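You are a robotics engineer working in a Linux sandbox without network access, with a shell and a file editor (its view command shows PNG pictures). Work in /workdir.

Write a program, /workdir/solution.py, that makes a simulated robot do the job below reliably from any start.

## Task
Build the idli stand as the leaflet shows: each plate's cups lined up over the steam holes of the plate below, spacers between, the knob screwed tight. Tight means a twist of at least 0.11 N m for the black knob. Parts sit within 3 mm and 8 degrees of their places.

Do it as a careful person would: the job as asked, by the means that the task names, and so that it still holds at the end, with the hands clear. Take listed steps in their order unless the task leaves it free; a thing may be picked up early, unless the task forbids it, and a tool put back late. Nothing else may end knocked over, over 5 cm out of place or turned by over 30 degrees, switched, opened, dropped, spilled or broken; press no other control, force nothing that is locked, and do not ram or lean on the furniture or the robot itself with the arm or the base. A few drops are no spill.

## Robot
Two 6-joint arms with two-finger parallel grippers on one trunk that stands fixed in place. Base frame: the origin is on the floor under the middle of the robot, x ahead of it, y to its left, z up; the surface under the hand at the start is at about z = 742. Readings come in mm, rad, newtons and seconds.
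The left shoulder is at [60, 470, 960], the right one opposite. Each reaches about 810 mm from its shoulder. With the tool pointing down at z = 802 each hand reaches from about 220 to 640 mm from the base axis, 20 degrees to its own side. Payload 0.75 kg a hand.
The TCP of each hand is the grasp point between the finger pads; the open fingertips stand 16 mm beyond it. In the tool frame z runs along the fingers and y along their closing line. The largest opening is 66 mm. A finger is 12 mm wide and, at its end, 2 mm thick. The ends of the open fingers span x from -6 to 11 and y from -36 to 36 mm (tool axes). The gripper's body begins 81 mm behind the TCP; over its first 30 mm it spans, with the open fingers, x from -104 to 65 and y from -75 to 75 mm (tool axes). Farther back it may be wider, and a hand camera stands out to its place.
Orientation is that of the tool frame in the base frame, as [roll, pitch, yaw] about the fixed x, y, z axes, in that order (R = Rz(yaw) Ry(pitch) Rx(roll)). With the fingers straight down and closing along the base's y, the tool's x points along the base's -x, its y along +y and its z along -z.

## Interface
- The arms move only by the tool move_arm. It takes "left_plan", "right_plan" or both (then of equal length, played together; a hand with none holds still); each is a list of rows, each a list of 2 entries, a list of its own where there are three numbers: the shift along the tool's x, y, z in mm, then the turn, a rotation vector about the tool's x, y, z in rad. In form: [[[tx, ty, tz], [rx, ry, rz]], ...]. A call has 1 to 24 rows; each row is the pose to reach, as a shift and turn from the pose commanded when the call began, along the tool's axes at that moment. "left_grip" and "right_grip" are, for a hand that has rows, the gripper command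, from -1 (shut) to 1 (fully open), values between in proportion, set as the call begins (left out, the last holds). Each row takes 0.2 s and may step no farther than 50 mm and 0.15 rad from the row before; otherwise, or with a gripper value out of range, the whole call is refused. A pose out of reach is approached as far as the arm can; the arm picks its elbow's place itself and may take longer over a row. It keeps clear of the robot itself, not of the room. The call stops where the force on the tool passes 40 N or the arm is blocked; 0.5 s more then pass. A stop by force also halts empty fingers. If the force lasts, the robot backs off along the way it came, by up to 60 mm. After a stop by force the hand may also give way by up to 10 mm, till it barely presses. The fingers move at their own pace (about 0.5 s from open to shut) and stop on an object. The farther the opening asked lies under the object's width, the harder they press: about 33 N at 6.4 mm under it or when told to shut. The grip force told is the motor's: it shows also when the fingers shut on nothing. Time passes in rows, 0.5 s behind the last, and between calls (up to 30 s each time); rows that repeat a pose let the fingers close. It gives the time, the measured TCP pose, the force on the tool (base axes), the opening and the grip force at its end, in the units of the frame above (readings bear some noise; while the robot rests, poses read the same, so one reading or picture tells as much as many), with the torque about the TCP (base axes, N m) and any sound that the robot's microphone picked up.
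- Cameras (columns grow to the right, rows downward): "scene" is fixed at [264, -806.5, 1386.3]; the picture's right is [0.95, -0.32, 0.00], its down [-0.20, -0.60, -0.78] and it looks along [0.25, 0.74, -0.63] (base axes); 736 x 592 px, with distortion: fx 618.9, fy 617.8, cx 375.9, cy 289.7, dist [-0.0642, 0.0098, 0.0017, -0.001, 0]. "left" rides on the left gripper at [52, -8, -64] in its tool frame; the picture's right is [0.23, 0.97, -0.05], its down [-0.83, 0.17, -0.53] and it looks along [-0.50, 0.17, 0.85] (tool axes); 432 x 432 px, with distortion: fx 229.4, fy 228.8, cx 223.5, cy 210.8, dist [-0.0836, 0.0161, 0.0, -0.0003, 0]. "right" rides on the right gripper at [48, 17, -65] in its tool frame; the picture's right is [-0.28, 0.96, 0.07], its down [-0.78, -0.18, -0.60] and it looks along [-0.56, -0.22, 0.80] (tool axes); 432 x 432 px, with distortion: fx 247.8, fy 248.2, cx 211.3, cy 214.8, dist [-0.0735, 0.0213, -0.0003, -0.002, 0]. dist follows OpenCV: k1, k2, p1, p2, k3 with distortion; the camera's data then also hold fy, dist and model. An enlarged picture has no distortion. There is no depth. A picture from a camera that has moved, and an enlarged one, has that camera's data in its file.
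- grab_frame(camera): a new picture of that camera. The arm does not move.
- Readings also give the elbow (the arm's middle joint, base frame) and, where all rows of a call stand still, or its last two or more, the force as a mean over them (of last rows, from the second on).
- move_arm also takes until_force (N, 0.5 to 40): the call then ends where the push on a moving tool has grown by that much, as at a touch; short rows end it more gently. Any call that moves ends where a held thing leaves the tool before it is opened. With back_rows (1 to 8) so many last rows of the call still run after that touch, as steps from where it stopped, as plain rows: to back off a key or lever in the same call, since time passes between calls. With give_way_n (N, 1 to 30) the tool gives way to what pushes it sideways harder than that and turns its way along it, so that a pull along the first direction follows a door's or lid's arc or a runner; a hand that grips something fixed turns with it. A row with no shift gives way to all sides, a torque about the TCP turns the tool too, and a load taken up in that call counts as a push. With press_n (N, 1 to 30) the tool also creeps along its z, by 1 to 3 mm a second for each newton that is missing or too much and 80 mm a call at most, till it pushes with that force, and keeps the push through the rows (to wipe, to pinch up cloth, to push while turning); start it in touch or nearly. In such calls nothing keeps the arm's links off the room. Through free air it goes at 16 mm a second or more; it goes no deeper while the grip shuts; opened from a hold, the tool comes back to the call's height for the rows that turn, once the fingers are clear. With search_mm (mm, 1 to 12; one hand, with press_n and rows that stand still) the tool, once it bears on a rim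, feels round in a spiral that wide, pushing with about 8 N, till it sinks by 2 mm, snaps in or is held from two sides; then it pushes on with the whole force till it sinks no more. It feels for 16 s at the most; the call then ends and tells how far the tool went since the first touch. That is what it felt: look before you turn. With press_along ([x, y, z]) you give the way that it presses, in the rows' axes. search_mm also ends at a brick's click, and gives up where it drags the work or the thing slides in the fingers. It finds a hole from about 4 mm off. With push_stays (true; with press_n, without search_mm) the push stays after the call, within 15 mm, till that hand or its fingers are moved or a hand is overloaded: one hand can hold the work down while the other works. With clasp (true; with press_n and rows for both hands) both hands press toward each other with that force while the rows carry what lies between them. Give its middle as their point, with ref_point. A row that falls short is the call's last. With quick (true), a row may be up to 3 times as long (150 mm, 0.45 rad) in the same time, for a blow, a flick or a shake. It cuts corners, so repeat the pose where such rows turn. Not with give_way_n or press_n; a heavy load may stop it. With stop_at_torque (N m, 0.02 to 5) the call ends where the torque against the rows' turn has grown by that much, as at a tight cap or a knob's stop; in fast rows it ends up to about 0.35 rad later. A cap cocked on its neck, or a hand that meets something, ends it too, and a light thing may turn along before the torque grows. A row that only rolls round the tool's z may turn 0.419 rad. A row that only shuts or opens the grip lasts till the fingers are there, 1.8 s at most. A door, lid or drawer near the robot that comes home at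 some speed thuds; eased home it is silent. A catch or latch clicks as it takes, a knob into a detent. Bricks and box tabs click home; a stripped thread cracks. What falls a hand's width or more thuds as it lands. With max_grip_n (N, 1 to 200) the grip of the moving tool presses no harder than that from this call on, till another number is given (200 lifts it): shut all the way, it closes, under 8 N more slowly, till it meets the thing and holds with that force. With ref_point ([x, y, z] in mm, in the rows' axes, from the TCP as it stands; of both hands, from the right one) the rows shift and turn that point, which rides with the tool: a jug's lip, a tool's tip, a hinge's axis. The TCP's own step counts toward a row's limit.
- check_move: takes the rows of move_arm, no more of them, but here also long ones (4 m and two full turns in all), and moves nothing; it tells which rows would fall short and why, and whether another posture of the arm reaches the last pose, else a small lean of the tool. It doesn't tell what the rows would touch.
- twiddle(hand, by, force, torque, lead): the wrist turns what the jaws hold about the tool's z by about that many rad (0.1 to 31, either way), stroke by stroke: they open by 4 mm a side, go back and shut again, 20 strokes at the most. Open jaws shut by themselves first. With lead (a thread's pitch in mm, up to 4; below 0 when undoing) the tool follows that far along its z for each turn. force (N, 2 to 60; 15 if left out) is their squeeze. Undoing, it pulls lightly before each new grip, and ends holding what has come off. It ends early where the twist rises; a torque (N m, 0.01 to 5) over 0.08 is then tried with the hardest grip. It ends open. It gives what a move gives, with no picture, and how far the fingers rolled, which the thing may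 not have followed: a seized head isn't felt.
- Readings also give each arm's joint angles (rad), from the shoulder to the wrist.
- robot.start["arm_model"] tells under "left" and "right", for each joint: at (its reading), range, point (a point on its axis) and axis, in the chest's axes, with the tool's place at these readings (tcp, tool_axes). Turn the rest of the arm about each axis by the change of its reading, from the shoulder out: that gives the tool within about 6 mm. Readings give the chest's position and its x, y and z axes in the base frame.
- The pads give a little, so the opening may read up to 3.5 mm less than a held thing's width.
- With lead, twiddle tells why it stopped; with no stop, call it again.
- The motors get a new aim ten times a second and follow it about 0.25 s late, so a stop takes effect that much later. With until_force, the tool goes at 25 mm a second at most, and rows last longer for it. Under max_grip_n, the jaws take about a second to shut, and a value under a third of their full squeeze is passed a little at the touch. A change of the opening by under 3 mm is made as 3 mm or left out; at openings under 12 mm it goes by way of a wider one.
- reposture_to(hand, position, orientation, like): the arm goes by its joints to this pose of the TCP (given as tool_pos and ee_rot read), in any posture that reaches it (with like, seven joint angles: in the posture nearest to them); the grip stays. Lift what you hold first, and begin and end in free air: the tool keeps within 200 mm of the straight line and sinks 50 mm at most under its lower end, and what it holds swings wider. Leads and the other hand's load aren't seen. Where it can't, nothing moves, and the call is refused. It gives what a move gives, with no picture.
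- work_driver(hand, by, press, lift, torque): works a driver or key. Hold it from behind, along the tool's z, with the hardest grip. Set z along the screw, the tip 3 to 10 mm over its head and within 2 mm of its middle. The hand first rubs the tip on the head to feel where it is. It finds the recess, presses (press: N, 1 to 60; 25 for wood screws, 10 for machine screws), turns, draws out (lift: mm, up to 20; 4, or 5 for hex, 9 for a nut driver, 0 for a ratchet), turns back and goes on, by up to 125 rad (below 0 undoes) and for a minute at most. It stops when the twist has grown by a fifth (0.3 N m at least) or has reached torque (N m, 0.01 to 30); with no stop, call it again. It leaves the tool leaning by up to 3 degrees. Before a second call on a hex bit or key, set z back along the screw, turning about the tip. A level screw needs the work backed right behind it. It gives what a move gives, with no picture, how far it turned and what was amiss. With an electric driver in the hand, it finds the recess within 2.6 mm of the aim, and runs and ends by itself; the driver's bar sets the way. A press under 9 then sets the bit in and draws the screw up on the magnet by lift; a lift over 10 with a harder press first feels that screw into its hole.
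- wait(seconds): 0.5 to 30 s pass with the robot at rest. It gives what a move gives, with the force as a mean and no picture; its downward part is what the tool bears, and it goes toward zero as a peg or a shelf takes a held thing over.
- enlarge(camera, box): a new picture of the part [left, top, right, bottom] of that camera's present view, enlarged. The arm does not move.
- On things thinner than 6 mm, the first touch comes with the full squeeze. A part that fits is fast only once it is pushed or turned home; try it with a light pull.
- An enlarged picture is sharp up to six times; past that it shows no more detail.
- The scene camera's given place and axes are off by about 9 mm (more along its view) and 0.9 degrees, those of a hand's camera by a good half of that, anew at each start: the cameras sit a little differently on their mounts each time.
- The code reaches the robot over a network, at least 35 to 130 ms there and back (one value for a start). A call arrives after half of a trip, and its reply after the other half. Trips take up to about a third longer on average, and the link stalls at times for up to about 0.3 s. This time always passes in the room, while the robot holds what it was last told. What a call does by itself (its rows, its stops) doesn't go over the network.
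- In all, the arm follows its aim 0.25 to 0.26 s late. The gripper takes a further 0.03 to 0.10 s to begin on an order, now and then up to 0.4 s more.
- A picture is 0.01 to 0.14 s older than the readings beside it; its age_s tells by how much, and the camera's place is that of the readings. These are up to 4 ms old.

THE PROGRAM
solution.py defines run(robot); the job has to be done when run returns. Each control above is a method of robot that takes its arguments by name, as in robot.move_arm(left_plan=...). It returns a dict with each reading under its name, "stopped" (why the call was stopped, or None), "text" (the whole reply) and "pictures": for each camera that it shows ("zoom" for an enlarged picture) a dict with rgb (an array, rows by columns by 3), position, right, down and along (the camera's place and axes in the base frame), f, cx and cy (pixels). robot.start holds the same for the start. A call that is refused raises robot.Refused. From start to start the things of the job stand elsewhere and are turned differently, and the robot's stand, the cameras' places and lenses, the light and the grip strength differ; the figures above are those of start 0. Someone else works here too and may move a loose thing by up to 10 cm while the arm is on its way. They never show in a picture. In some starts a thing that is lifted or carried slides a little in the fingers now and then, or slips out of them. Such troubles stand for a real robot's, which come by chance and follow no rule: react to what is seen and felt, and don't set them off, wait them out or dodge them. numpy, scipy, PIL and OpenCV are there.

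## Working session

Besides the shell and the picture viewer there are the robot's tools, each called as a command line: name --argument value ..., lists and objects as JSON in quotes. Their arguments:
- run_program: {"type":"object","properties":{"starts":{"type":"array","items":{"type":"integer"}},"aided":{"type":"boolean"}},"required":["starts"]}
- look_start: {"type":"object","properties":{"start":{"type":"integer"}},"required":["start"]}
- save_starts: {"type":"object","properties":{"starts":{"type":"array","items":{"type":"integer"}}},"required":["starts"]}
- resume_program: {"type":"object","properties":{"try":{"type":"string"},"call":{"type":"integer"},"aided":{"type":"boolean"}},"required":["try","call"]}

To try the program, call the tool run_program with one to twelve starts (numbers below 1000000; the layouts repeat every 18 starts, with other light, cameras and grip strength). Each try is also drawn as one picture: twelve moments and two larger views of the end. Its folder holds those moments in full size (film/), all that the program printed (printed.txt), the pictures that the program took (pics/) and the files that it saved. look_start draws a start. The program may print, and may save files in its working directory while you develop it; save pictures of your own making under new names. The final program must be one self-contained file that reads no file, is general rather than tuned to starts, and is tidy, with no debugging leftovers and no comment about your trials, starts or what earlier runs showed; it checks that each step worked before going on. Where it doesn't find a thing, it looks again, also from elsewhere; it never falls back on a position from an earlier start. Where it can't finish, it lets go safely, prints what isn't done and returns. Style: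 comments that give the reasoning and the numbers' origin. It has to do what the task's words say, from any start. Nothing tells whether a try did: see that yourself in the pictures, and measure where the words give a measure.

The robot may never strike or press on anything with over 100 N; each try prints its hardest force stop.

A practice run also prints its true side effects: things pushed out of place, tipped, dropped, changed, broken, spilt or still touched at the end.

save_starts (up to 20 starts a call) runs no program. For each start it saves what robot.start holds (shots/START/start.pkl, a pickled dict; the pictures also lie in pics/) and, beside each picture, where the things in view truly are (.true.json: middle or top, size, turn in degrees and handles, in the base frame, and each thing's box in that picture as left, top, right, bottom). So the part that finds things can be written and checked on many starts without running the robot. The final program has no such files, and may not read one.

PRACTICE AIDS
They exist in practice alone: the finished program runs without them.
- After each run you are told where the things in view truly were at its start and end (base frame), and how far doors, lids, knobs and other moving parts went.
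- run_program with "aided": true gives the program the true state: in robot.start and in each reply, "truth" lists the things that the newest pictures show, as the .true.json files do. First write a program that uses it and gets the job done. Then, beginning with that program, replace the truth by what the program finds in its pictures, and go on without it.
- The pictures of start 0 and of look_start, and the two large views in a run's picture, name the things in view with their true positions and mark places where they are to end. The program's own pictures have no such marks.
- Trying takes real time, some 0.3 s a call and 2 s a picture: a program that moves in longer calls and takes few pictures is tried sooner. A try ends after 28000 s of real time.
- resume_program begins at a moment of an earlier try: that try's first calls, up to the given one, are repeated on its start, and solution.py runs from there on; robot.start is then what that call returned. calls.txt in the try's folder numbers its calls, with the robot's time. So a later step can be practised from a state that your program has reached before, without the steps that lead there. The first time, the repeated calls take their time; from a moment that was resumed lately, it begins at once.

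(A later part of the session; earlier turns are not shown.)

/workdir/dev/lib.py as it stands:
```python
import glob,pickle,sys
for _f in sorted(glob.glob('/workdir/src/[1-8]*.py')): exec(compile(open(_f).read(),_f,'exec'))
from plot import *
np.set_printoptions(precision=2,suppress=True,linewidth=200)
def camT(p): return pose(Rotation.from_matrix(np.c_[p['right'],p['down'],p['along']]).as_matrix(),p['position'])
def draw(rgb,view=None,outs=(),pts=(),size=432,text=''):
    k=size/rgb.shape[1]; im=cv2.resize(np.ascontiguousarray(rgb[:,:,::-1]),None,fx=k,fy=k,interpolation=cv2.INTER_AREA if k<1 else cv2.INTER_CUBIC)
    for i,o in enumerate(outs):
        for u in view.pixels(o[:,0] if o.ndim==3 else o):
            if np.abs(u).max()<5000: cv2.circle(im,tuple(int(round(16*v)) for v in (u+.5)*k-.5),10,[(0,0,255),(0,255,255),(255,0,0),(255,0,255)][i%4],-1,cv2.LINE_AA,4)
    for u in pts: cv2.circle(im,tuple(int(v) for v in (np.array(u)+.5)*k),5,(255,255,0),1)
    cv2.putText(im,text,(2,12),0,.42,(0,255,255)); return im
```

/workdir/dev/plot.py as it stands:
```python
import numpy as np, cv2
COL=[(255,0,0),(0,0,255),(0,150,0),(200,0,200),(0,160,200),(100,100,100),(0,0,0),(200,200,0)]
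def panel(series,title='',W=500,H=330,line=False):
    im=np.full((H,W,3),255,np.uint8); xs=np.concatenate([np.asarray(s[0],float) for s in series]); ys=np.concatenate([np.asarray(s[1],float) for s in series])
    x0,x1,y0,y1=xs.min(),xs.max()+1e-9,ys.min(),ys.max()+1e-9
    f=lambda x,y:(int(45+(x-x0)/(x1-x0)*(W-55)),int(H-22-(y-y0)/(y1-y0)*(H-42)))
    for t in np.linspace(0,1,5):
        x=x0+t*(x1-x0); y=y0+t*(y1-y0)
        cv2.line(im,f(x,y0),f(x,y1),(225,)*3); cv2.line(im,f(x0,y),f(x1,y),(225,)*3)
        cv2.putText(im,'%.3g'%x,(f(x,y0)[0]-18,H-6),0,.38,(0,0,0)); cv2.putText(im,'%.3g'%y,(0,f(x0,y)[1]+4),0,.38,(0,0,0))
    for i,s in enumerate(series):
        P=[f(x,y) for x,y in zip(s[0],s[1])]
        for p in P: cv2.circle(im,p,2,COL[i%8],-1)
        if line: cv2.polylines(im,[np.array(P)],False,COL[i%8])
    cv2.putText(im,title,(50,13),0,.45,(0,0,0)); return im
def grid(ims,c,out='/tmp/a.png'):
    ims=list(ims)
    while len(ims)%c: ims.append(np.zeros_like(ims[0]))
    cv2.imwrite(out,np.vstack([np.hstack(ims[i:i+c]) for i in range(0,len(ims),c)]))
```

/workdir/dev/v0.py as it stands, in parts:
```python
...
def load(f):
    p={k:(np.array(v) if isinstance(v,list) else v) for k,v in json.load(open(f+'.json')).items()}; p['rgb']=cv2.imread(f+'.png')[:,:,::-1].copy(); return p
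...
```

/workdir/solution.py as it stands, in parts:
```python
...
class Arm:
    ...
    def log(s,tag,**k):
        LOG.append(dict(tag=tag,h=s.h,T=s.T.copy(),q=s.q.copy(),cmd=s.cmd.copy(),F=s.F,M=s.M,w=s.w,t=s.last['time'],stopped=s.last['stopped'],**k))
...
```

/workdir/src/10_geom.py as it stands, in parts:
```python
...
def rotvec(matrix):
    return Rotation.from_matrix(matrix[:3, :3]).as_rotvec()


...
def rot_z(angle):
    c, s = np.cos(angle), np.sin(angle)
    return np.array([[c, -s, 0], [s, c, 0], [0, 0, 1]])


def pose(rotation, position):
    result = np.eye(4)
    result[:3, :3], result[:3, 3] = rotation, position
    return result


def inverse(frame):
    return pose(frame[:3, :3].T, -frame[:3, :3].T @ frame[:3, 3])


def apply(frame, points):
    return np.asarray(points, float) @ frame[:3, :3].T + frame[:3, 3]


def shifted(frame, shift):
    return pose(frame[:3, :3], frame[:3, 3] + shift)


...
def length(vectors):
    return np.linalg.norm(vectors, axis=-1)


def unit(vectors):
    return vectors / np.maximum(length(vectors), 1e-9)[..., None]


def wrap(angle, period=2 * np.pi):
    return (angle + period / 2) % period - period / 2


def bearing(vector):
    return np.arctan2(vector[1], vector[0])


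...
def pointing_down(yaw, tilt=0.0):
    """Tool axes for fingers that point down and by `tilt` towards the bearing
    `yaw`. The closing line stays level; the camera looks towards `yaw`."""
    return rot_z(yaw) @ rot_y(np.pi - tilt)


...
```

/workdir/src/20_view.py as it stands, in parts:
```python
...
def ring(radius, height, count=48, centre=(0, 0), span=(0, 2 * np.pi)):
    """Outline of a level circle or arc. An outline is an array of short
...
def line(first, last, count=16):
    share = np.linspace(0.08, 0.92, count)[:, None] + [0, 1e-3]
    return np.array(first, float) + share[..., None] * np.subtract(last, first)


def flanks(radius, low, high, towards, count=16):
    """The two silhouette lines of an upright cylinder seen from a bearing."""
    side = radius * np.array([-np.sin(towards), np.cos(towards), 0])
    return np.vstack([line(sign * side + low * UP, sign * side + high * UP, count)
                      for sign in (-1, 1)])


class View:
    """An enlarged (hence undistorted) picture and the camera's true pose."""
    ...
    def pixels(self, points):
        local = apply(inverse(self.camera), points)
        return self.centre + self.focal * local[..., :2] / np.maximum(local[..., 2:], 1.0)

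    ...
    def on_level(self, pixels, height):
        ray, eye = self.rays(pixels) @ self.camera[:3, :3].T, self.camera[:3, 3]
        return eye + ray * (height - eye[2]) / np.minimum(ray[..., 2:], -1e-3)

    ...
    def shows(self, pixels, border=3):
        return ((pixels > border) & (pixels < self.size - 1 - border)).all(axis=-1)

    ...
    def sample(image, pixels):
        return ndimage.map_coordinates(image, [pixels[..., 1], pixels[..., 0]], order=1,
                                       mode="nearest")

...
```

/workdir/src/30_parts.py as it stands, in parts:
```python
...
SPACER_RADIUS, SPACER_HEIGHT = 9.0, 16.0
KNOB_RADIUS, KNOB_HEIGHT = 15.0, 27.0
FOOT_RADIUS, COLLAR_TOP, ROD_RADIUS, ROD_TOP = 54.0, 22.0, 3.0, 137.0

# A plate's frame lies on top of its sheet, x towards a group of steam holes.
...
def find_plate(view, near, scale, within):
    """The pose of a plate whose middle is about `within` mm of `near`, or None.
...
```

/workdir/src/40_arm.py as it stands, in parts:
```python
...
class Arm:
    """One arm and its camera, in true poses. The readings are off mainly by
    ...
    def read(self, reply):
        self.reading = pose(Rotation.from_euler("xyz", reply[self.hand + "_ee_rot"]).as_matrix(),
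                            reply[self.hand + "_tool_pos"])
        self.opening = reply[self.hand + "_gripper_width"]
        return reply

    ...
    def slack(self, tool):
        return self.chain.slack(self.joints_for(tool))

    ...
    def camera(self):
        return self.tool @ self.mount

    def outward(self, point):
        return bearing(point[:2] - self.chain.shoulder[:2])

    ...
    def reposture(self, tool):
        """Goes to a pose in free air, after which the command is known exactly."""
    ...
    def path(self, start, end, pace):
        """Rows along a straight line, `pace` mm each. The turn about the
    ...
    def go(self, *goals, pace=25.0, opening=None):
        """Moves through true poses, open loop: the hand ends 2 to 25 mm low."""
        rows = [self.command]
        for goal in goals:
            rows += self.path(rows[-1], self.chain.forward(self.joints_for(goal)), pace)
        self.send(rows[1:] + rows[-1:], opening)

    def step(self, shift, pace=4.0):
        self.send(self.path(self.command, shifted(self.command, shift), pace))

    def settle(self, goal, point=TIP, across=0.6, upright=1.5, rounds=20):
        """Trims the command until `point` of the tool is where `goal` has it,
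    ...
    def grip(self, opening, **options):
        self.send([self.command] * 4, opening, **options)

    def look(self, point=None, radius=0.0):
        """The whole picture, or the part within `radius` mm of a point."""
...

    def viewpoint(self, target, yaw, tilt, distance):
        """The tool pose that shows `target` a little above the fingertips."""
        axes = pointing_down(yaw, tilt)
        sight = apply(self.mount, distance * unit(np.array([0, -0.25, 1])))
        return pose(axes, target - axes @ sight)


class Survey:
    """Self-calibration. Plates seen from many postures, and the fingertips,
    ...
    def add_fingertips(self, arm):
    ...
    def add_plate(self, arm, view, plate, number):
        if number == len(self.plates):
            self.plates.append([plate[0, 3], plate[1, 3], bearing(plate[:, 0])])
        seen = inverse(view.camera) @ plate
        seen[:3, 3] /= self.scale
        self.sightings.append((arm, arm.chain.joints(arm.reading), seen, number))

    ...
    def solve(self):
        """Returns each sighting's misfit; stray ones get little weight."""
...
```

View /tmp/a.png

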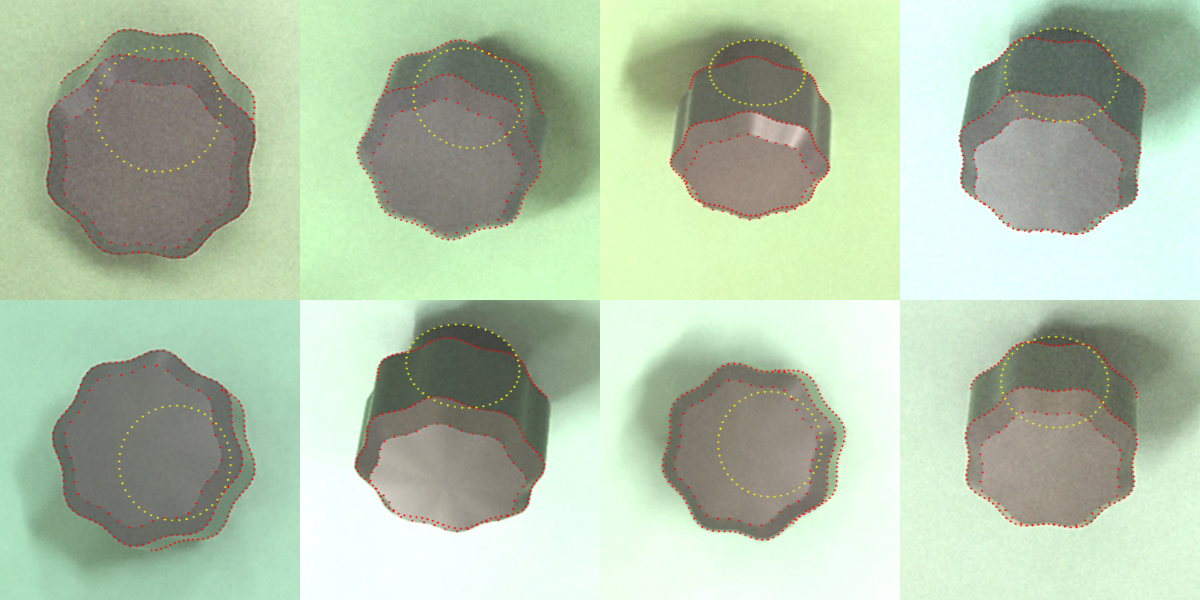

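```bash
cd /workdir
python - <<'E'
s=open('/workdir/src/30_parts.py').read()
s=s.replace('''KNOB_RADIUS, KNOB_HEIGHT = 15.0, 27.0
FOOT_RADIUS, COLLAR_TOP, ROD_RADIUS, ROD_TOP = 54.0, 22.0, 3.0, 137.0
''','''KNOB_RADIUS, KNOB_HEIGHT, NECK_RADIUS, NECK_HEIGHT = 15.15, 27.0, 10.0, 10.0
FOOT_RADIUS, COLLAR_TOP, ROD_RADIUS, ROD_TOP = 54.0, 21.0, 3.0, 137.0
''')
s+='''

def lobes(angle):
    return KNOB_RADIUS + 0.72 * np.cos(8 * angle)


def outline_of(kind, towards):
    """The edges of an upright part that show from the bearing `towards`. The
    part's frame lies in the middle of its underside."""
    front = (towards - 1.3, towards + 1.3)
    if kind == "spacer":
        return np.vstack([ring(SPACER_RADIUS, SPACER_HEIGHT), ring(4.8, SPACER_HEIGHT, 20)])
    if kind == "knob":
        return np.vstack([ring(lobes, 23.8, 96), ring(lobes, NECK_HEIGHT, span=front),
                          ring(lambda angle: 0.82 * lobes(angle), KNOB_HEIGHT, 40)])
    return np.vstack([ring(FOOT_RADIUS, 2.5, 64), ring(9.0, COLLAR_TOP, 20),
                      flanks(ROD_RADIUS, COLLAR_TOP, ROD_TOP, towards)])


def find_upright(view, kind, near, scale, within):
    """The pose of a part that stands within `within` mm of `near`, or None."""
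    if kind == "plate":
        return find_plate(view, near, scale, within)
    towards = bearing(view.camera[:3, 3] - near)
    yaws, turn = (np.arange(4) * np.pi / 16, 0.2) if kind == "knob" else ([0.0], 0.0)
    fits = [view.fit(scale * outline_of(kind, towards - yaw), pose(rot_z(yaw), near),
                     [30, 30, 0, 0, 0, turn], within) for yaw in yaws]
    frame, agreement = max(fits, key=lambda fit: fit[1])
    view.last = agreement
    return frame if agreement > 0.6 else None
'''
open('/workdir/src/30_parts.py','w').write(s)
E
cd dev; cat > g4.py <<'E'
from lib import *
V=pickle.load(open('views.pkl','rb'))
for kind in ('foot','spacer','knob'):
  for tag in ('foot','spacer','knob'):
    o=[]
    for v in V:
        if v['tag']!=tag: continue
        view=View(v['pic'],v['cam']); find_upright(view,kind,np.r_[v['c'][:2],v['table']],v['scale'],25); o.append(view.last)
    print(kind,'in',tag,np.round(np.percentile(o,[0,10,50,100]),2))
def fmask(view,tool,w):
    m=np.zeros(view.light.shape,np.uint8)
    for sd in (-1,1):
        P=[[x,sd*(w/2+y),19] for x in (-4,12) for y in (-3,5)]+[[x,sd*(w/2+y),-45] for x in (-30,28) for y in (-3,30)]+[[-80,sd*(w/2+y),-80] for y in (-3,30)]
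        cv2.fillConvexPoly(m,cv2.convexHull(view.pixels(apply(tool,P)).astype(np.int32)),1)
    return m>0
ims=[]
for v in V:
    if v['tag']!='survey': continue
    view=View(v['pic'],v['cam']); fm=fmask(view,v['tool'],v['w'])
    px=np.stack(np.meshgrid(np.arange(432),np.arange(432)),-1); P=view.on_level(px,v['table'])
    area=(P[...,0]>200)&(P[...,0]<640)&(np.abs(P[...,1])<520)&~fm
    ref=np.percentile(view.redness[area],30); d=view.redness-ref
    im=np.clip(128+d*400,0,255).astype(np.uint8); im=np.dstack([im]*3); im[fm,0]=0; im[~area&~fm,2]=60
    ims.append(draw(im,size=216,text=f"{v['s']} {ref:.2f}"))
grid(ims,8)
E
rm -f /tmp/a.png; python g4.py
```

```text
foot in foot [0.24 0.73 0.81 0.88]
foot in spacer [0.03 0.14 0.15 0.17]
foot in knob [0.   0.02 0.06 0.1 ]
spacer in foot [0.21 0.23 0.34 0.55]
spacer in spacer [0.22 0.88 0.93 0.98]
spacer in knob [0.15 0.16 0.24 0.39]
knob in foot [0.13 0.19 0.24 0.3 ]
knob in spacer [0.08 0.12 0.21 0.3 ]
knob in knob [0.79 0.81 0.88 0.95]
```

View /tmp/a.png

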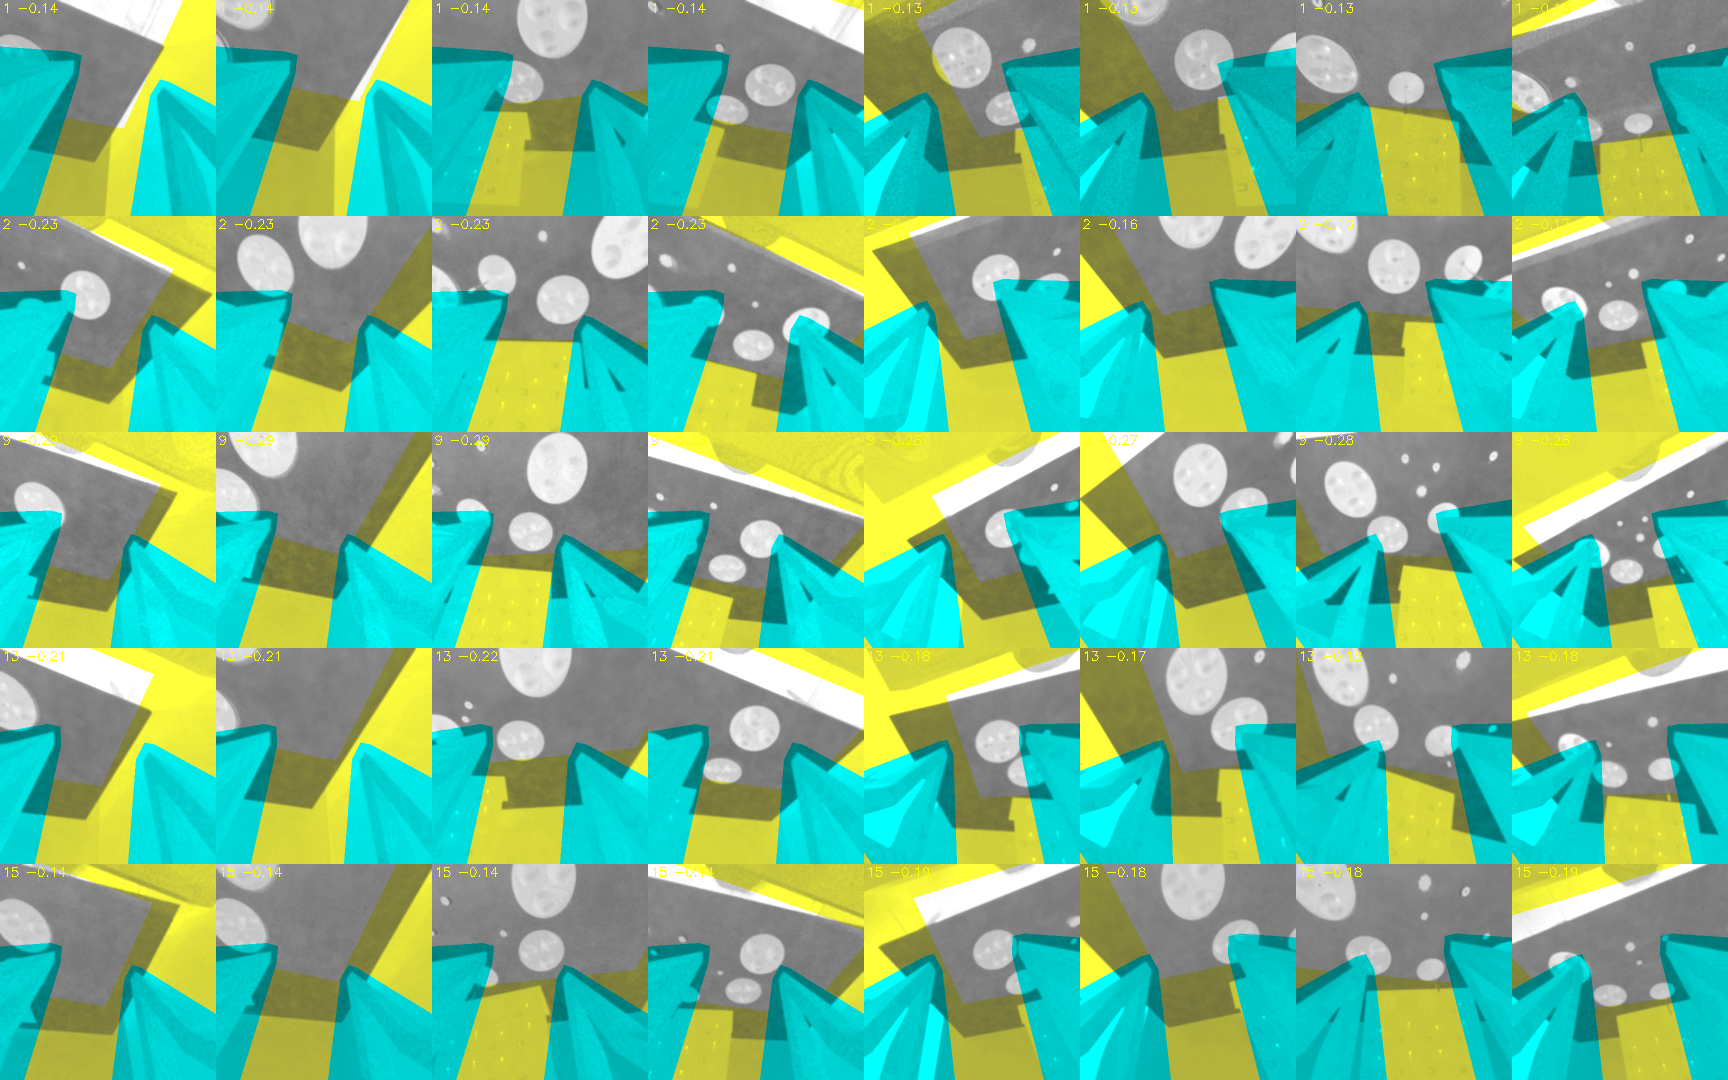

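```bash
cd /workdir && cat > src/50_table.py <<'E'


# ------------------------------------------------------------------- table

RADIUS = {"plate": PLATE_RADIUS, "foot": FOOT_RADIUS, "knob": 16.0, "spacer": SPACER_RADIUS}

# The map of the table: cells of 2 mm over all that the arms can reach.
CELL, CORNER = 2.0, np.array([150.0, -700.0])
CELLS = CORNER + CELL * np.stack(np.mgrid[:300, :700], axis=-1)

# Where a hand looks the table over, as (x, y, yaw) for the left one. The views
# overlap, since the fingers hide half of each picture.
SCAN_POSES = ((270, 430, 0.0), (450, 430, 0.0), (470, 230, -0.3), (430, 50, -0.4),
              (270, 60, -0.1), (260, 250, 0.0))
SCAN_HEIGHT = 280.0


class Part:
    def __init__(self, kind, frame):
        self.kind, self.frame = kind, frame

    @property
    def place(self):
        return self.frame[:3, 3]


class Table:
    """What lies where, and which of the table top is known to be there."""

    def __init__(self, arms):
        self.arms = arms
        self.survey = Survey(arms)
        self.parts = []
        self.top = np.zeros(CELLS.shape[:2], bool)

    @property
    def height(self):
        return self.survey.table

    @property
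    def scale(self):
        return self.survey.scale

    def resting(self, kind, spot):
        """The origin of an upright part that stands at `spot`."""
        return np.r_[spot[:2], self.height + (kind == "plate") * CUP_DEPTH * self.scale]

    def park(self, arm):
        arm.go(pose(pointing_down(0), [340, 440 * arm.side, self.height + SCAN_HEIGHT]), pace=35)

    def blobs(self, arm):
        """(middle, radius) of round things in view. Steel and black plastic are
        at least 0.2 redder (in log red / green) than the green table."""
        view = arm.look()
        points = np.dstack([CELLS, np.full(CELLS.shape[:2], self.height + 10)])
        pixels = view.pixels(points)
        steep = unit(view.camera[:3, 3] - points)[..., 2] > 0.5
        valid = view.shows(pixels) & steep & ~arm.hides(view, pixels)
        if not valid.any():
            return []
        red = view.sample(view.redness, pixels)
        red -= np.percentile(red[valid], 25)
        self.top |= valid & (red < 0.06)
        # What is cut off by the picture's border or a finger has no true middle.
        depth = CELL * ndimage.distance_transform_edt(ndimage.binary_fill_holes(valid & (red > 0.1)))
        whole = CELL * ndimage.distance_transform_edt(np.pad(valid, 1))[1:-1, 1:-1]
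        found = []
        while depth.max() > 4:
            index = np.unravel_index(depth.argmax(), depth.shape)
            radius = depth[index]
            if whole[index] > radius + (4 if radius < 40 else -1):
                found.append((CELLS[index], radius))
            depth[length(CELLS - CELLS[index]) < 1.15 * radius + 6] = 0
        return found

    def sight_plate(self, arm, spot):
        near = self.resting("plate", spot)
        view = arm.look(near, PLATE_RADIUS + 12)
        plate = find_plate(view, near, self.scale, 40)
        if plate is not None:
            # Plates cannot overlap, so one within a radius is the same one.
            gaps = [length(known[:2] - plate[:2, 3]) for known in self.survey.plates]
            self.survey.add_plate(arm, view, plate, int(np.argmin(gaps + [PLATE_RADIUS])))

    def varied_viewpoint(self, arm, spot, chance):
        """A free pose of random yaw, tilt and distance that shows `spot`."""
        for _ in range(2000):
            tool = arm.viewpoint(self.resting("plate", spot), arm.outward(spot) + chance.uniform(-1.5, 1.5),
                                 chance.uniform(-0.5, 0.55), chance.uniform(170, 380))
            x, y, z = tool[:3, 3]
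            if 270 < x < 540 and y * arm.side > -130 and 190 < z - self.height < 300 \
                    and arm.slack(tool) > 0.15:
                return tool
        return None

    def calibrate(self):
        for arm in self.arms:
            arm.reposture(pose(pointing_down(0), [340, 440 * arm.side, self.height + SCAN_HEIGHT]))
        for arm in self.arms:
            for x, y, yaw in SCAN_POSES:
                arm.go(pose(pointing_down(yaw * arm.side), [x, y * arm.side, self.height + SCAN_HEIGHT]),
                       pace=35)
                if sum(tip[0] is arm for tip in self.survey.tips) < 4:
                    self.survey.add_fingertips(arm)
                for spot, radius in self.blobs(arm):
                    if 56 < radius < 90:
                        self.sight_plate(arm, spot)
            self.park(arm)
        self.survey.solve()
        chance = np.random.default_rng(0)
        for arm in self.arms:
            # The third and fourth plates are the other arm's: they tie the two together.
            order = np.argsort([length(plate[:2] - arm.chain.shoulder[:2]) for plate in self.survey.plates])
            for number, count in zip(order, (4, 4, 3, 2)):
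                for _ in range(count):
                    spot = self.survey.plates[number][:2]
                    tool = self.varied_viewpoint(arm, spot, chance)
                    if tool is not None:
                        arm.go(tool, pace=35)
                        self.sight_plate(arm, spot)
            self.park(arm)
        return self.survey.solve()

    def examine(self, arm, kind, spot, within):
        near = self.resting(kind, spot)
        middle, radius = (near + 60 * UP, 85) if kind == "foot" else (near + 8 * UP, RADIUS[kind] + 8)
        return find_upright(arm.look(middle, radius + within), kind, near, self.scale, within)

    def scan(self):
        self.parts = []
        for arm in self.arms:
            for x, y, yaw in SCAN_POSES:
                arm.go(pose(pointing_down(yaw * arm.side), [x, y * arm.side, self.height + SCAN_HEIGHT]),
                       pace=35)
                for spot, radius in self.blobs(arm):
                    if any(length(part.place[:2] - spot) < RADIUS[part.kind] + 6 for part in self.parts):
                        continue
                    for kind, full in RADIUS.items():
                        if 0.6 < radius / full < 1.3:
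                            frame = self.examine(arm, kind, spot, 8 + full / 4)
                            if frame is not None:
                                self.parts.append(Part(kind, frame))
                                break
            self.park(arm)
E
python - <<'E'
s=open('/workdir/src/40_arm.py').read()
s=s.replace('''    def viewpoint(self''','''    def hides(self, view, pixels):
        """Which pixels the fingers, taken as wedges with 3 mm to spare, cover."""
        mask = np.zeros(view.light.shape, np.float32)
        wedge = np.array([[x, y, z] for xs, ys, z in (((-4, 12), (-3, 5), 19), ((-30, 28), (-3, 30), -45),
                                                      ((-80,), (-3, 30), -80))
                          for x in xs for y in ys]) + [0, self.opening / 2, 0]
        for side in (-1, 1):
            corners = view.pixels(apply(self.tool, wedge * [1, side, 1]))
            cv2.fillConvexPoly(mask, cv2.convexHull(corners.astype(np.int32)), 1.0)
        return view.sample(mask, pixels) > 0

    def viewpoint(self''')
open('/workdir/src/40_arm.py','w').write(s)
E
cat > dev/dbg.py <<'E'

# ---- dev only
import pickle, time as _time, traceback
np.set_printoptions(precision=2, suppress=True, linewidth=200)
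VIEWS=[]; TRUTH=[None]; LAST=[None]
_look=Arm.look
def _dlook(self,point=None,radius=0.0,tag=None):
    import sys
    e=self.robot.enlarge; box={}
    class R:
        def enlarge(s,**k):
            r=e(**k); box['p']=r['pictures']['zoom']; TRUTH[0]=r.get('truth'); return r
    rb=self.robot; self.robot=R()
    try: v=_look(self,point,radius)
    finally: self.robot=rb
    p=box['p']; v.n=len(VIEWS)
    VIEWS.append(dict(tag=tag or sys._getframe(1).f_code.co_name,h=self.hand,pic=dict(jpg=cv2.imencode('.png',p['rgb'])[1],f=p['f'],cx=p['cx'],cy=p['cy']),cam=v.camera,tool=self.tool,w=self.opening,point=point,radius=radius,truth=TRUTH[0],notes=[]))
    v.notes=VIEWS[-1]['notes']
    return v
Arm.look=_dlook
_fit=View.fit
def _dfit(self,outline,frame,*a,**k):
    r=_fit(self,outline,frame,*a,**k)
    if hasattr(self,'notes'): self.notes.append((apply(r[0],outline),r[1],r[0],frame))
    return r
View.fit=_dfit
_read=Arm.read
def _dread(self,reply):
    LAST[0]=reply; return _read(self,reply)
Arm.read=_dread
def dump(**k):
    pickle.dump(dict(views=VIEWS,**k),open('log.pkl','wb'))
def P(T): return f"{T[:3,3]} lean {np.degrees(T[:2,2])} yaw {np.degrees(bearing(T[:,0])):.1f}"
E
cat > dev/e5.py <<'E'

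def trace(arm,goal,**k):
    s=arm.send; log=[]
    def send(*a,**kk):
        r=s(*a,**kk); log.append(apply(arm.tool,TIP)-apply(goal,TIP)); return r
    log.append(apply(arm.tool,TIP)-apply(goal,TIP))
    arm.send=send; ok=arm.settle(goal,**k); del arm.send
    R=rot_z(arm.outward(goal[:3,3]))
    print('settle',ok,' '.join(str(np.round(l@R,1)) for l in log), 'turn',np.degrees(rotvec(goal[:3,:3]@arm.tool[:3,:3].T)))
def at(yaw,tilt,p,point=TIP):
    R=pointing_down(yaw,tilt); return pose(R,p-R@point)
def run(robot):
    arms=[Arm(robot,h) for h in ('left','right')]; T=Table(arms)
    try:
        r=T.calibrate(); print('misfit',r, len(T.survey.tips), T.scale,T.height,[a.base_error for a in arms], LAST[0]['time'])
        T.scan(); print(LAST[0]['time'],len(VIEWS))
        tr=robot.start['truth']
        for p in T.parts:
            t=min(tr,key=lambda t:length(t['centre'][:2]-p.place[:2])); print(p.kind,p.place,t['name'],p.place[:2]-t['centre'][:2])
        L,R=arms; z=T.height
        R.go(pose(pointing_down(0),[400,-150,z+200])); L.go(pose(pointing_down(-np.pi/2,1.0),[380,150,z+260])); L.look(tag='hand'); VIEWS[-1]['other']=R.tool
        R.go(pose(pointing_down(np.pi/2),[400,-200,z+200])); L.look(tag='hand'); VIEWS[-1]['other']=R.tool
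        T.park(L); T.park(R)
        foot=[p for p in T.parts if p.kind=='foot'][0]
        for kind in ('plate','spacer','knob'):
            arm,part=min(((a,p) for a in arms for p in T.parts if p.kind==kind),key=lambda ap:length(ap[1].place[:2]-ap[0].chain.shoulder[:2]-0)*(1 if kind!='plate' else 0)+abs(length(ap[1].place[:2]-ap[0].chain.shoulder[:2])-470))
            yaw=arm.outward(part.place)
            if kind=='knob': yaw+=wrap(bearing(part.frame[:,0])-yaw,np.pi/4)
            G=at(yaw,0,part.place+UP*{'plate':2,'spacer':4,'knob':8}[kind],TIP*[kind!='knob',1,1])
            print(kind,arm.hand,'slack',arm.slack(G))
            if arm.slack(G)<0: continue
            arm.go(shifted(G,[0,0,170]),shifted(G,[0,0,45]),opening=44 if kind=='knob' else 34)
            f=T.examine(arm,kind,part.place,6); print('relook',None if f is None else f[:3,3]-part.place)
            if f is not None: G=shifted(G,f[:3,3]-part.place); part.frame=f
            trace(arm,shifted(G,[0,0,22]),across=1.5,upright=5)
            trace(arm,G)
            arm.look(tag='pre')
            arm.grip(0); print('grip',arm.opening,LAST[0][arm.hand+'_finger_force'], apply(arm.tool,TIP)-apply(G,TIP))
            held=inverse(arm.tool)@part.frame
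            arm.look(tag='held'); arm.look(part.place,RADIUS[kind]+10,tag='heldz'); VIEWS[-1].update(kind=kind,frame=part.frame)
            arm.step(60*UP,8); print('lift',apply(arm.tool,TIP)-apply(G,TIP),arm.opening)
            v=arm.look(tag='held'); now=arm.tool@held
            v=arm.look(now[:3,3],RADIUS[kind]+10,tag='heldz'); VIEWS[-1].update(kind=kind,frame=now)
            if kind=='plate':
                f=find_plate(v,now[:3,3],T.scale,10); print(P(now)); print(f is not None and P(f))
            trace(arm,shifted(G,[0,0,20]),across=.4,upright=3)
            trace(arm,G)
            arm.grip(44); arm.step(80*UP,8); arm.go(shifted(G,[0,0,220]),opening=66); T.park(arm)
    except Exception: traceback.print_exc()
    dump(scale=T.scale,table=T.height)
E
cat > mk.sh <<'E'
#!/bin/bash
# mk.sh [dev files...]: builds solution.py
cd /workdir; cat src/[1-9]*.py "$@" > solution.py; python -m py_compile solution.py && wc -l solution.py
E
chmod +x mk.sh; ./mk.sh dev/dbg.py dev/e5.py
```

```text
844 solution.py
```

run_program --starts '[0]' --aided true

```text
start 0: the program ran to its end; ended at 292 s after 241 calls; force stops 0; side effects: none; picture: runs/007_start0/film.png
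truly, at the start (base frame, mm): idli stand foot middle [493.0, -49.0, 808.0], turned -9.0 degrees; idli plate middle [507.0, 101.0, 752.0], turned -77.0 degrees; steel spacer middle [344.0, 114.0, 750.0], turned 44.0 degrees; idli plate middle [509.0, -240.0, 752.0], turned -27.0 degrees; steel spacer middle [372.0, 131.0, 750.0], turned 6.0 degrees; idli plate middle [439.0, 274.0, 752.0], turned -4.0 degrees; steel spacer middle [266.0, -149.0, 750.0], turned -101.0 degrees; idli plate middle [328.0, -366.0, 752.0], turned -75.0 degrees; black knob middle [295.0, -5.0, 755.0], turned -92.0 degrees; leaflet middle [761.0, -154.0, 876.0], turned -82.0 degrees
truly, at the end (base frame, mm): idli stand foot middle [493.0, -49.0, 808.0], turned -9.0 degrees; idli plate middle [507.0, 101.0, 752.0], turned -77.0 degrees; steel spacer middle [345.0, 115.0, 750.0], turned 45.0 degrees; idli plate middle [479.0, -330.0, 752.0], turned -5.0 degrees; steel spacer middle [377.0, 134.0, 750.0], turned 3.0 degrees; idli plate middle [439.0, 274.0, 752.0], turned -4.0 degrees; steel spacer middle [266.0, -149.0, 750.0], turned -101.0 degrees; idli plate middle [328.0, -366.0, 752.0], turned -75.0 degrees; black knob middle [296.0, -5.0, 755.0], turned -92.0 degrees
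04 1.41 0.85 1.5  1.51 3.43 2.26 1.72 2.99 3.25 2.25 2.02 7.04 1.74] 8 0.9639063678775224 742.4769365361087 [array([-0.  , -1.16, -0.01]), array([0.  , 1.16, 0.01])] 126.8
161.7 91
plate [442.5  269.47 754.12] idli plate [ 3.5  -4.53]
plate [508.62  97.46 752.88] idli plate [ 1.62 -3.54]
foot [492.95 -52.83 742.48] idli stand foot [-0.05 -3.83]
spacer [346.01 111.97 742.48] steel spacer [ 2.01 -2.03]
spacer [374.07 128.32 742.48] steel spacer [ 2.07 -2.68]
knob [296.21  -6.67 742.48] black knob [ 1.21 -1.67]
spacer [ 265.55 -148.49  742.48] steel spacer [-0.45  0.51]
plate [ 326.27 -370.06  753.2 ] idli plate [-1.73 -4.06]
plate [ 507.85 -244.79  751.12] idli plate [-1.15 -4.79]
plate right slack 0.3531517297810639
relook None
settle True [-4.   0.5 20.5] [-4.   0.2  0.7] [ 0.7  0.3 -0.5] turn [ 0.09 -0.2  -0.2 ]
settle True [ 0.7  0.3 21.5] [2.4 0.3 7. ] [1.3 0.3 2.8] [1.8 0.1 2.1] [ 0.1 -0.  -0.3] turn [-0.31  0.62 -0.4 ]
grip 0.0 26.0 [ 0.11 -1.13 -0.91]
lift [-6.46 -4.51 39.26] 0.0
[ 501.24 -248.19  791.29] lean [1.99 0.96] yaw -117.3
False
settle True [-7.8 -1.1 19.3] [ 1.6 -1.8 19.6] [ 3.4 -0.5  6.6] [0.8 0.1 0.9] [-0.4 -0.  -0.8] turn [-0.38  0.68  0.16]
settle True [-0.4 -0.  19.2] [ 0.3 -0.1  5.3] [-2.7  0.2 -1.3] [-0.3  0.4 -0.6] turn [ 0.03 -0.01  0.11]
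spacer left slack 0.4471869608453066
relook [0.17 1.08 0.  ]
settle True [ 0.6  0.6 20.8] [-1.6  0.   4.5] [-3.3 -0.1 -1.7] [-0.9  0.3 -2.3] turn [-0.31 -0.18  0.18]
settle True [-0.9  0.3 19.7] [1.4 0.3 7.2] [ 2.1 -0.1  2.7] [0.2 0.  0.2] turn [0.24 0.23 0.22]
grip 16.1 33.3 [-0.51  0.63 -0.42]
lift [-7.22  7.1  43.16] 16.1
settle True [-10.1  -1.2  23.2] [ 3.  -1.  18.3] [ 6.3 -0.6  7.3] [ 0.6 -0.5  1. ] [ 0.2 -0.2  0.5] turn [0.37 0.35 0.02]
settle True [ 0.2 -0.2 20.5] [0.  0.8 3.2] [0.2 0.6 1.4] [-0.1  0.6 -0.3] [-0.   0.7 -0.3] [-0.   0.7 -0.3] [-0.   0.7 -0.3] [ 0.   0.7 -0.3] [ 0.   0.7 -0.3] [-0.1  0.6 -0.3] turn [ 0.3   0.26 -0.18]
knob right slack 0.3034755926250663
relook [ 0.28 -0.26  0.  ]
settle True [-2.2  0.1 20.4] [-0.5  0.4  3.7] turn [ 0.19 -0.06 -0.23]
settle True [-0.5  0.4 25.7] [-0.6  0.8  5.3] [-1.5  1.  -0.5] [-2.   1.  -2.5] [-0.   0.4 -0.7] turn [ 0.37 -0.37 -0.41]
grip 25.8 32.8 [ 0.15  0.64 -0.81]
lift [-1.68 -3.71 42.01] 25.8
settle True [-4.1 -0.2 22. ] [ 4.  -0.5 17.9] [ 3.  -0.3 10.6] [ 0.2 -0.2  2.2] turn [-0.52  0.19 -0.02]
settle True [ 0.2 -0.2 22.2] [-0.3 -0.   4.8] [-1.2  0.   0.1] [-1.2  0.  -0.1] [-0.7 -0.3 -0.7] [ 0.5 -0.2 -0.7] turn [-0.48  0.15 -0.03]
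```

```bash
cd /workdir && head -c 1200 runs/007_start0/printed.txt; cat >> dev/lib.py <<'E'
def load(run):
    D=pickle.load(open(glob.glob(f'/workdir/runs/{run}')[0]+'/log.pkl','rb'))
    for i,v in enumerate(D['views']): v['i']=i
    return D
def vw(v):
    if 'rgb' not in v['pic']: v['pic']['rgb']=cv2.imdecode(v['pic']['jpg'],1)
    return View(v['pic'],v['cam'])
def show(v,size=300,outs=None,flip=True,gain=1.):
    view=vw(v)
    if outs is None: outs=[max(v['notes'],key=lambda n:n[1])[0]] if v['notes'] else []
    im=draw(np.clip(v['pic']['rgb']*gain,0,255).astype(np.uint8),view,outs,size=size)
    if flip: im=np.ascontiguousarray(im[::-1,::-1])
    cv2.putText(im,f"{v['i']} {v['h'][0]} {v['tag']} "+' '.join('%.2f'%n[1] for n in v['notes'][:4]),(2,12),0,.42,(0,255,255)); return im
E
cat > dev/sv.py <<'E'
# sv.py run size cols sel...   sel: tag | a-b | n
from lib import *
D=load(sys.argv[1]); V=D['views']; size,cols=int(sys.argv[2]),int(sys.argv[3]); L=[]
for s in sys.argv[4:]:
    if s[0].isdigit():
        a,_,b=s.partition('-'); L+=V[int(a):int(b or a)+1]
    else: L+=[v for v in V if v['tag']==s]
import os
if os.path.exists('/tmp/a.png'): os.remove('/tmp/a.png')
grid([show(v,size) for v in L],cols)
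E
cd dev; python sv.py 007_start0 360 5 91-110
```

```text
misfit [4.8  1.44 3.28 0.29 1.7  2.28 2.29 3.62 3.14 2.4  1.39 2.49 0.69 3.04 0.65 1.09 1.64 2.3  2.04 1.41 0.85 1.5  1.51 3.43 2.26 1.72 2.99 3.25 2.25 2.02 7.04 1.74] 8 0.9639063678775224 742.4769365361087 [array([-0.  , -1.16, -0.01]), array([0.  , 1.16, 0.01])] 126.8
161.7 91
plate [442.5  269.47 754.12] idli plate [ 3.5  -4.53]
plate [508.62  97.46 752.88] idli plate [ 1.62 -3.54]
foot [492.95 -52.83 742.48] idli stand foot [-0.05 -3.83]
spacer [346.01 111.97 742.48] steel spacer [ 2.01 -2.03]
spacer [374.07 128.32 742.48] steel spacer [ 2.07 -2.68]
knob [296.21  -6.67 742.48] black knob [ 1.21 -1.67]
spacer [ 265.55 -148.49  742.48] steel spacer [-0.45  0.51]
plate [ 326.27 -370.06  753.2 ] idli plate [-1.73 -4.06]
plate [ 507.85 -244.79  751.12] idli plate [-1.15 -4.79]
plate right slack 0.3531517297810639
relook None
settle True [-4.   0.5 20.5] [-4.   0.2  0.7] [ 0.7  0.3 -0.5] turn [ 0.09 -0.2  -0.2 ]
settle True [ 0.7  0.3 21.5] [2.4 0.3 7. ] [1.3 0.3 2.8] [1.8 0.1 2.1] [ 0.1 -0.  -0.3] turn [-0.31  0.62 -0.4 ]
grip 0.0 26.0 [ 0.11 -1.13 -0.91]
lift [-6.46 -4.51 39.26] 0.0
[ 501.24 -248.19  791.29] lean [1.99 0.96] yaw -117.3
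False
settle True [-7.8 -1.1 19.3] [ 1.6 -1.8
```

View /tmp/a.png

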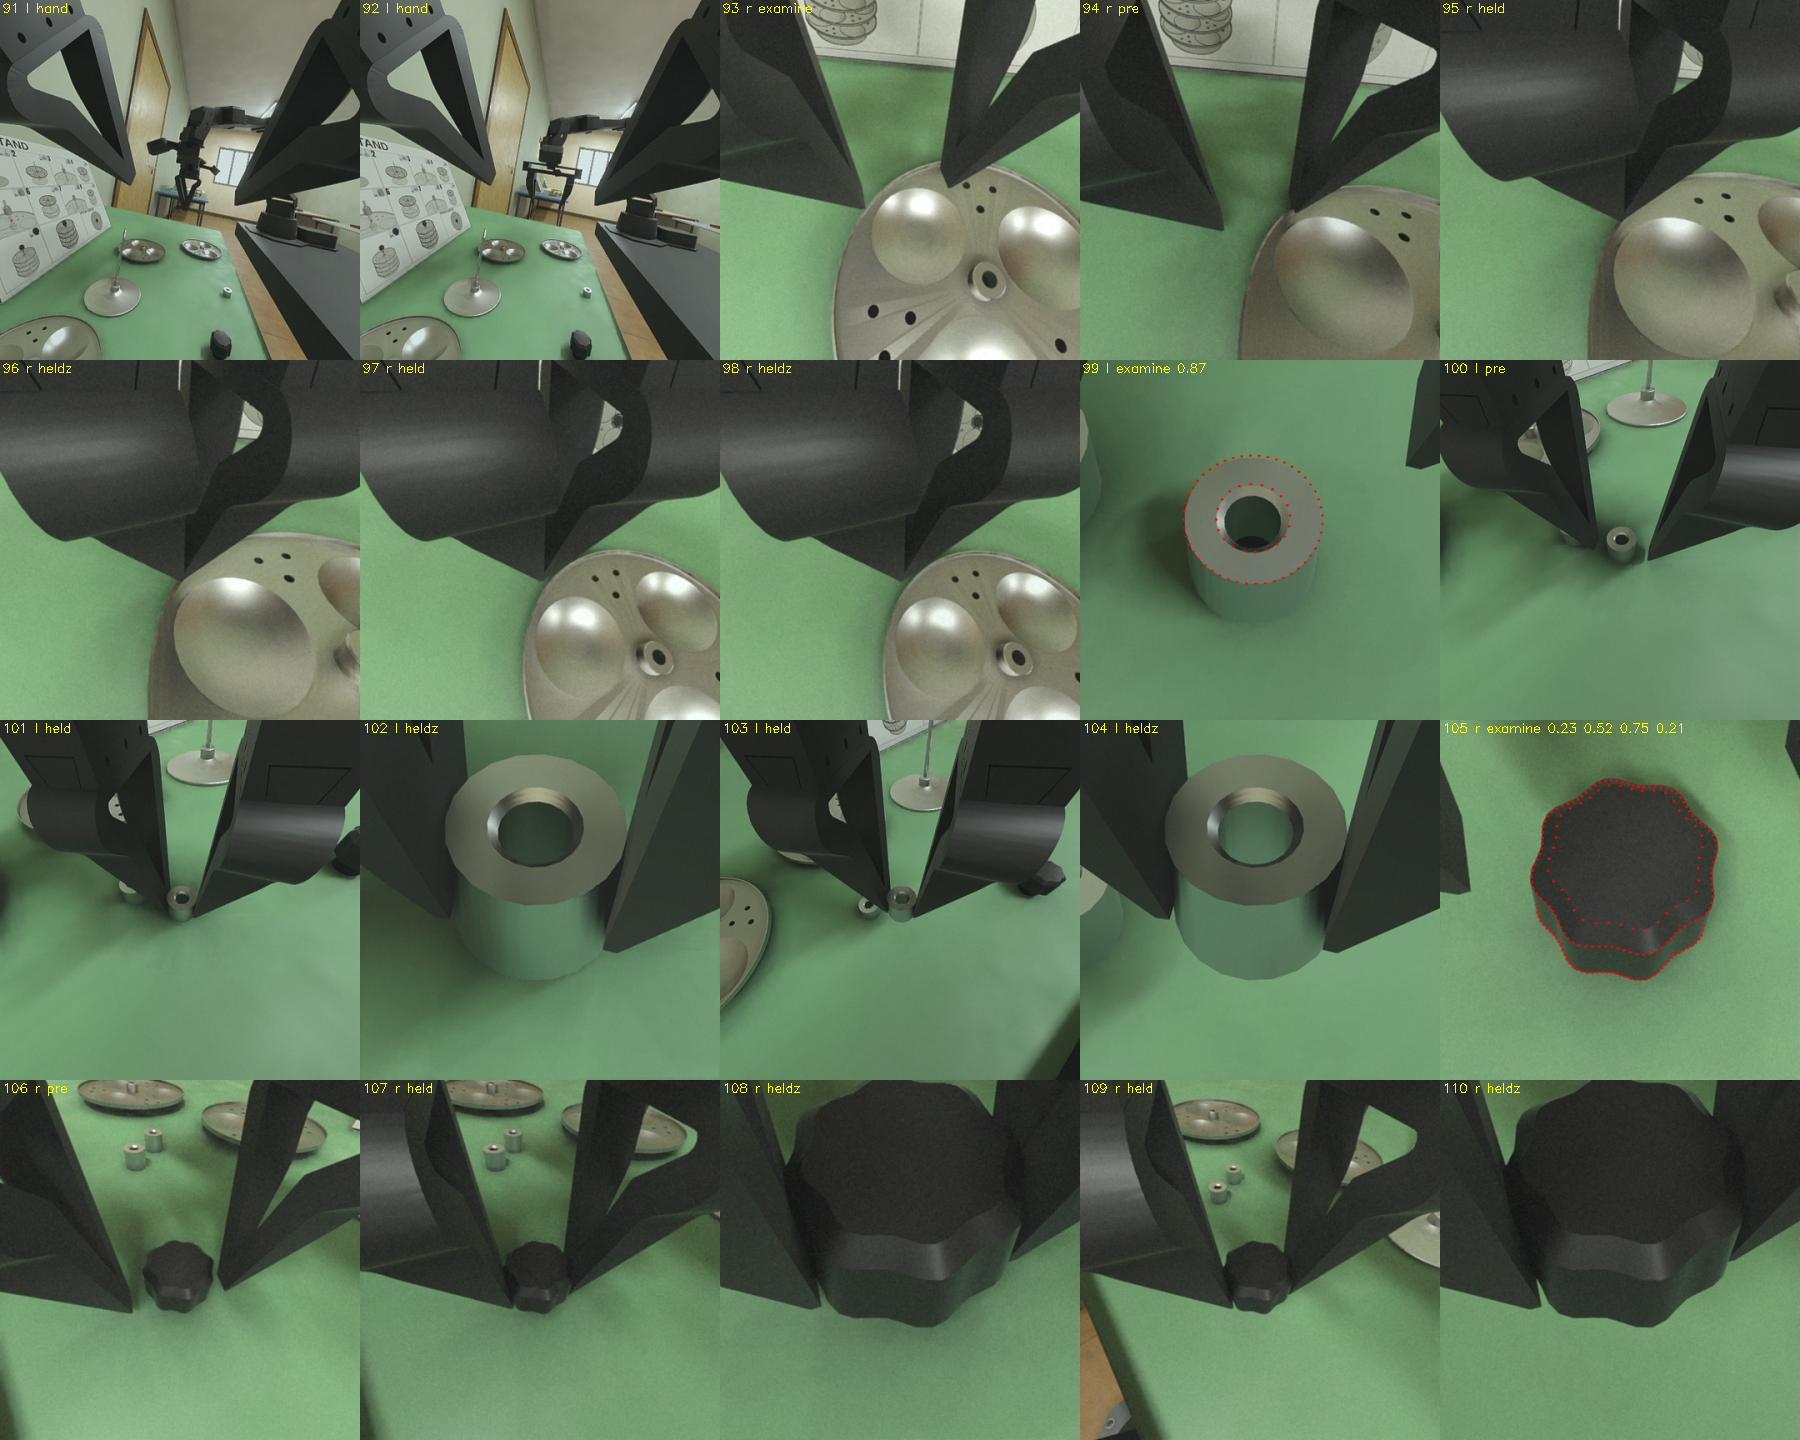

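```bash
cd /workdir/dev && cat > g5.py <<'E'
from lib import *
V=load('007_start0')['views']; ims=[]
for v,ax in ((V[91],0),(V[92],1)):
    view=vw(v); u,z=np.meshgrid(np.arange(-220,220,.6),np.arange(-330,40,.6)); Pn=np.zeros(u.shape+(3,)); Pn[...,ax]=u; Pn[...,2]=z
    px=view.pixels(apply(v['other'],Pn)).astype(np.float32); im=cv2.remap((255*(v['pic']['rgb'][...,::-1]/255)**.6).astype(np.uint8),px[...,0],px[...,1],cv2.INTER_CUBIC)
    for a in range(-200,201,50): cv2.line(im,(int((a+220)/.6),0),(int((a+220)/.6),999),(0,0,255)); cv2.putText(im,str(a),(int((a+220)/.6),12),0,.4,(255,0,0))
    for a in range(-300,1,50): cv2.line(im,(0,int((a+330)/.6)),(999,int((a+330)/.6)),(0,0,255)); cv2.putText(im,str(a),(0,int((a+330)/.6)),0,.4,(255,0,0))
    ims.append(im)
grid(ims,2)
E
rm -f /tmp/a.png; python g5.py
```

```text
(no output)
```

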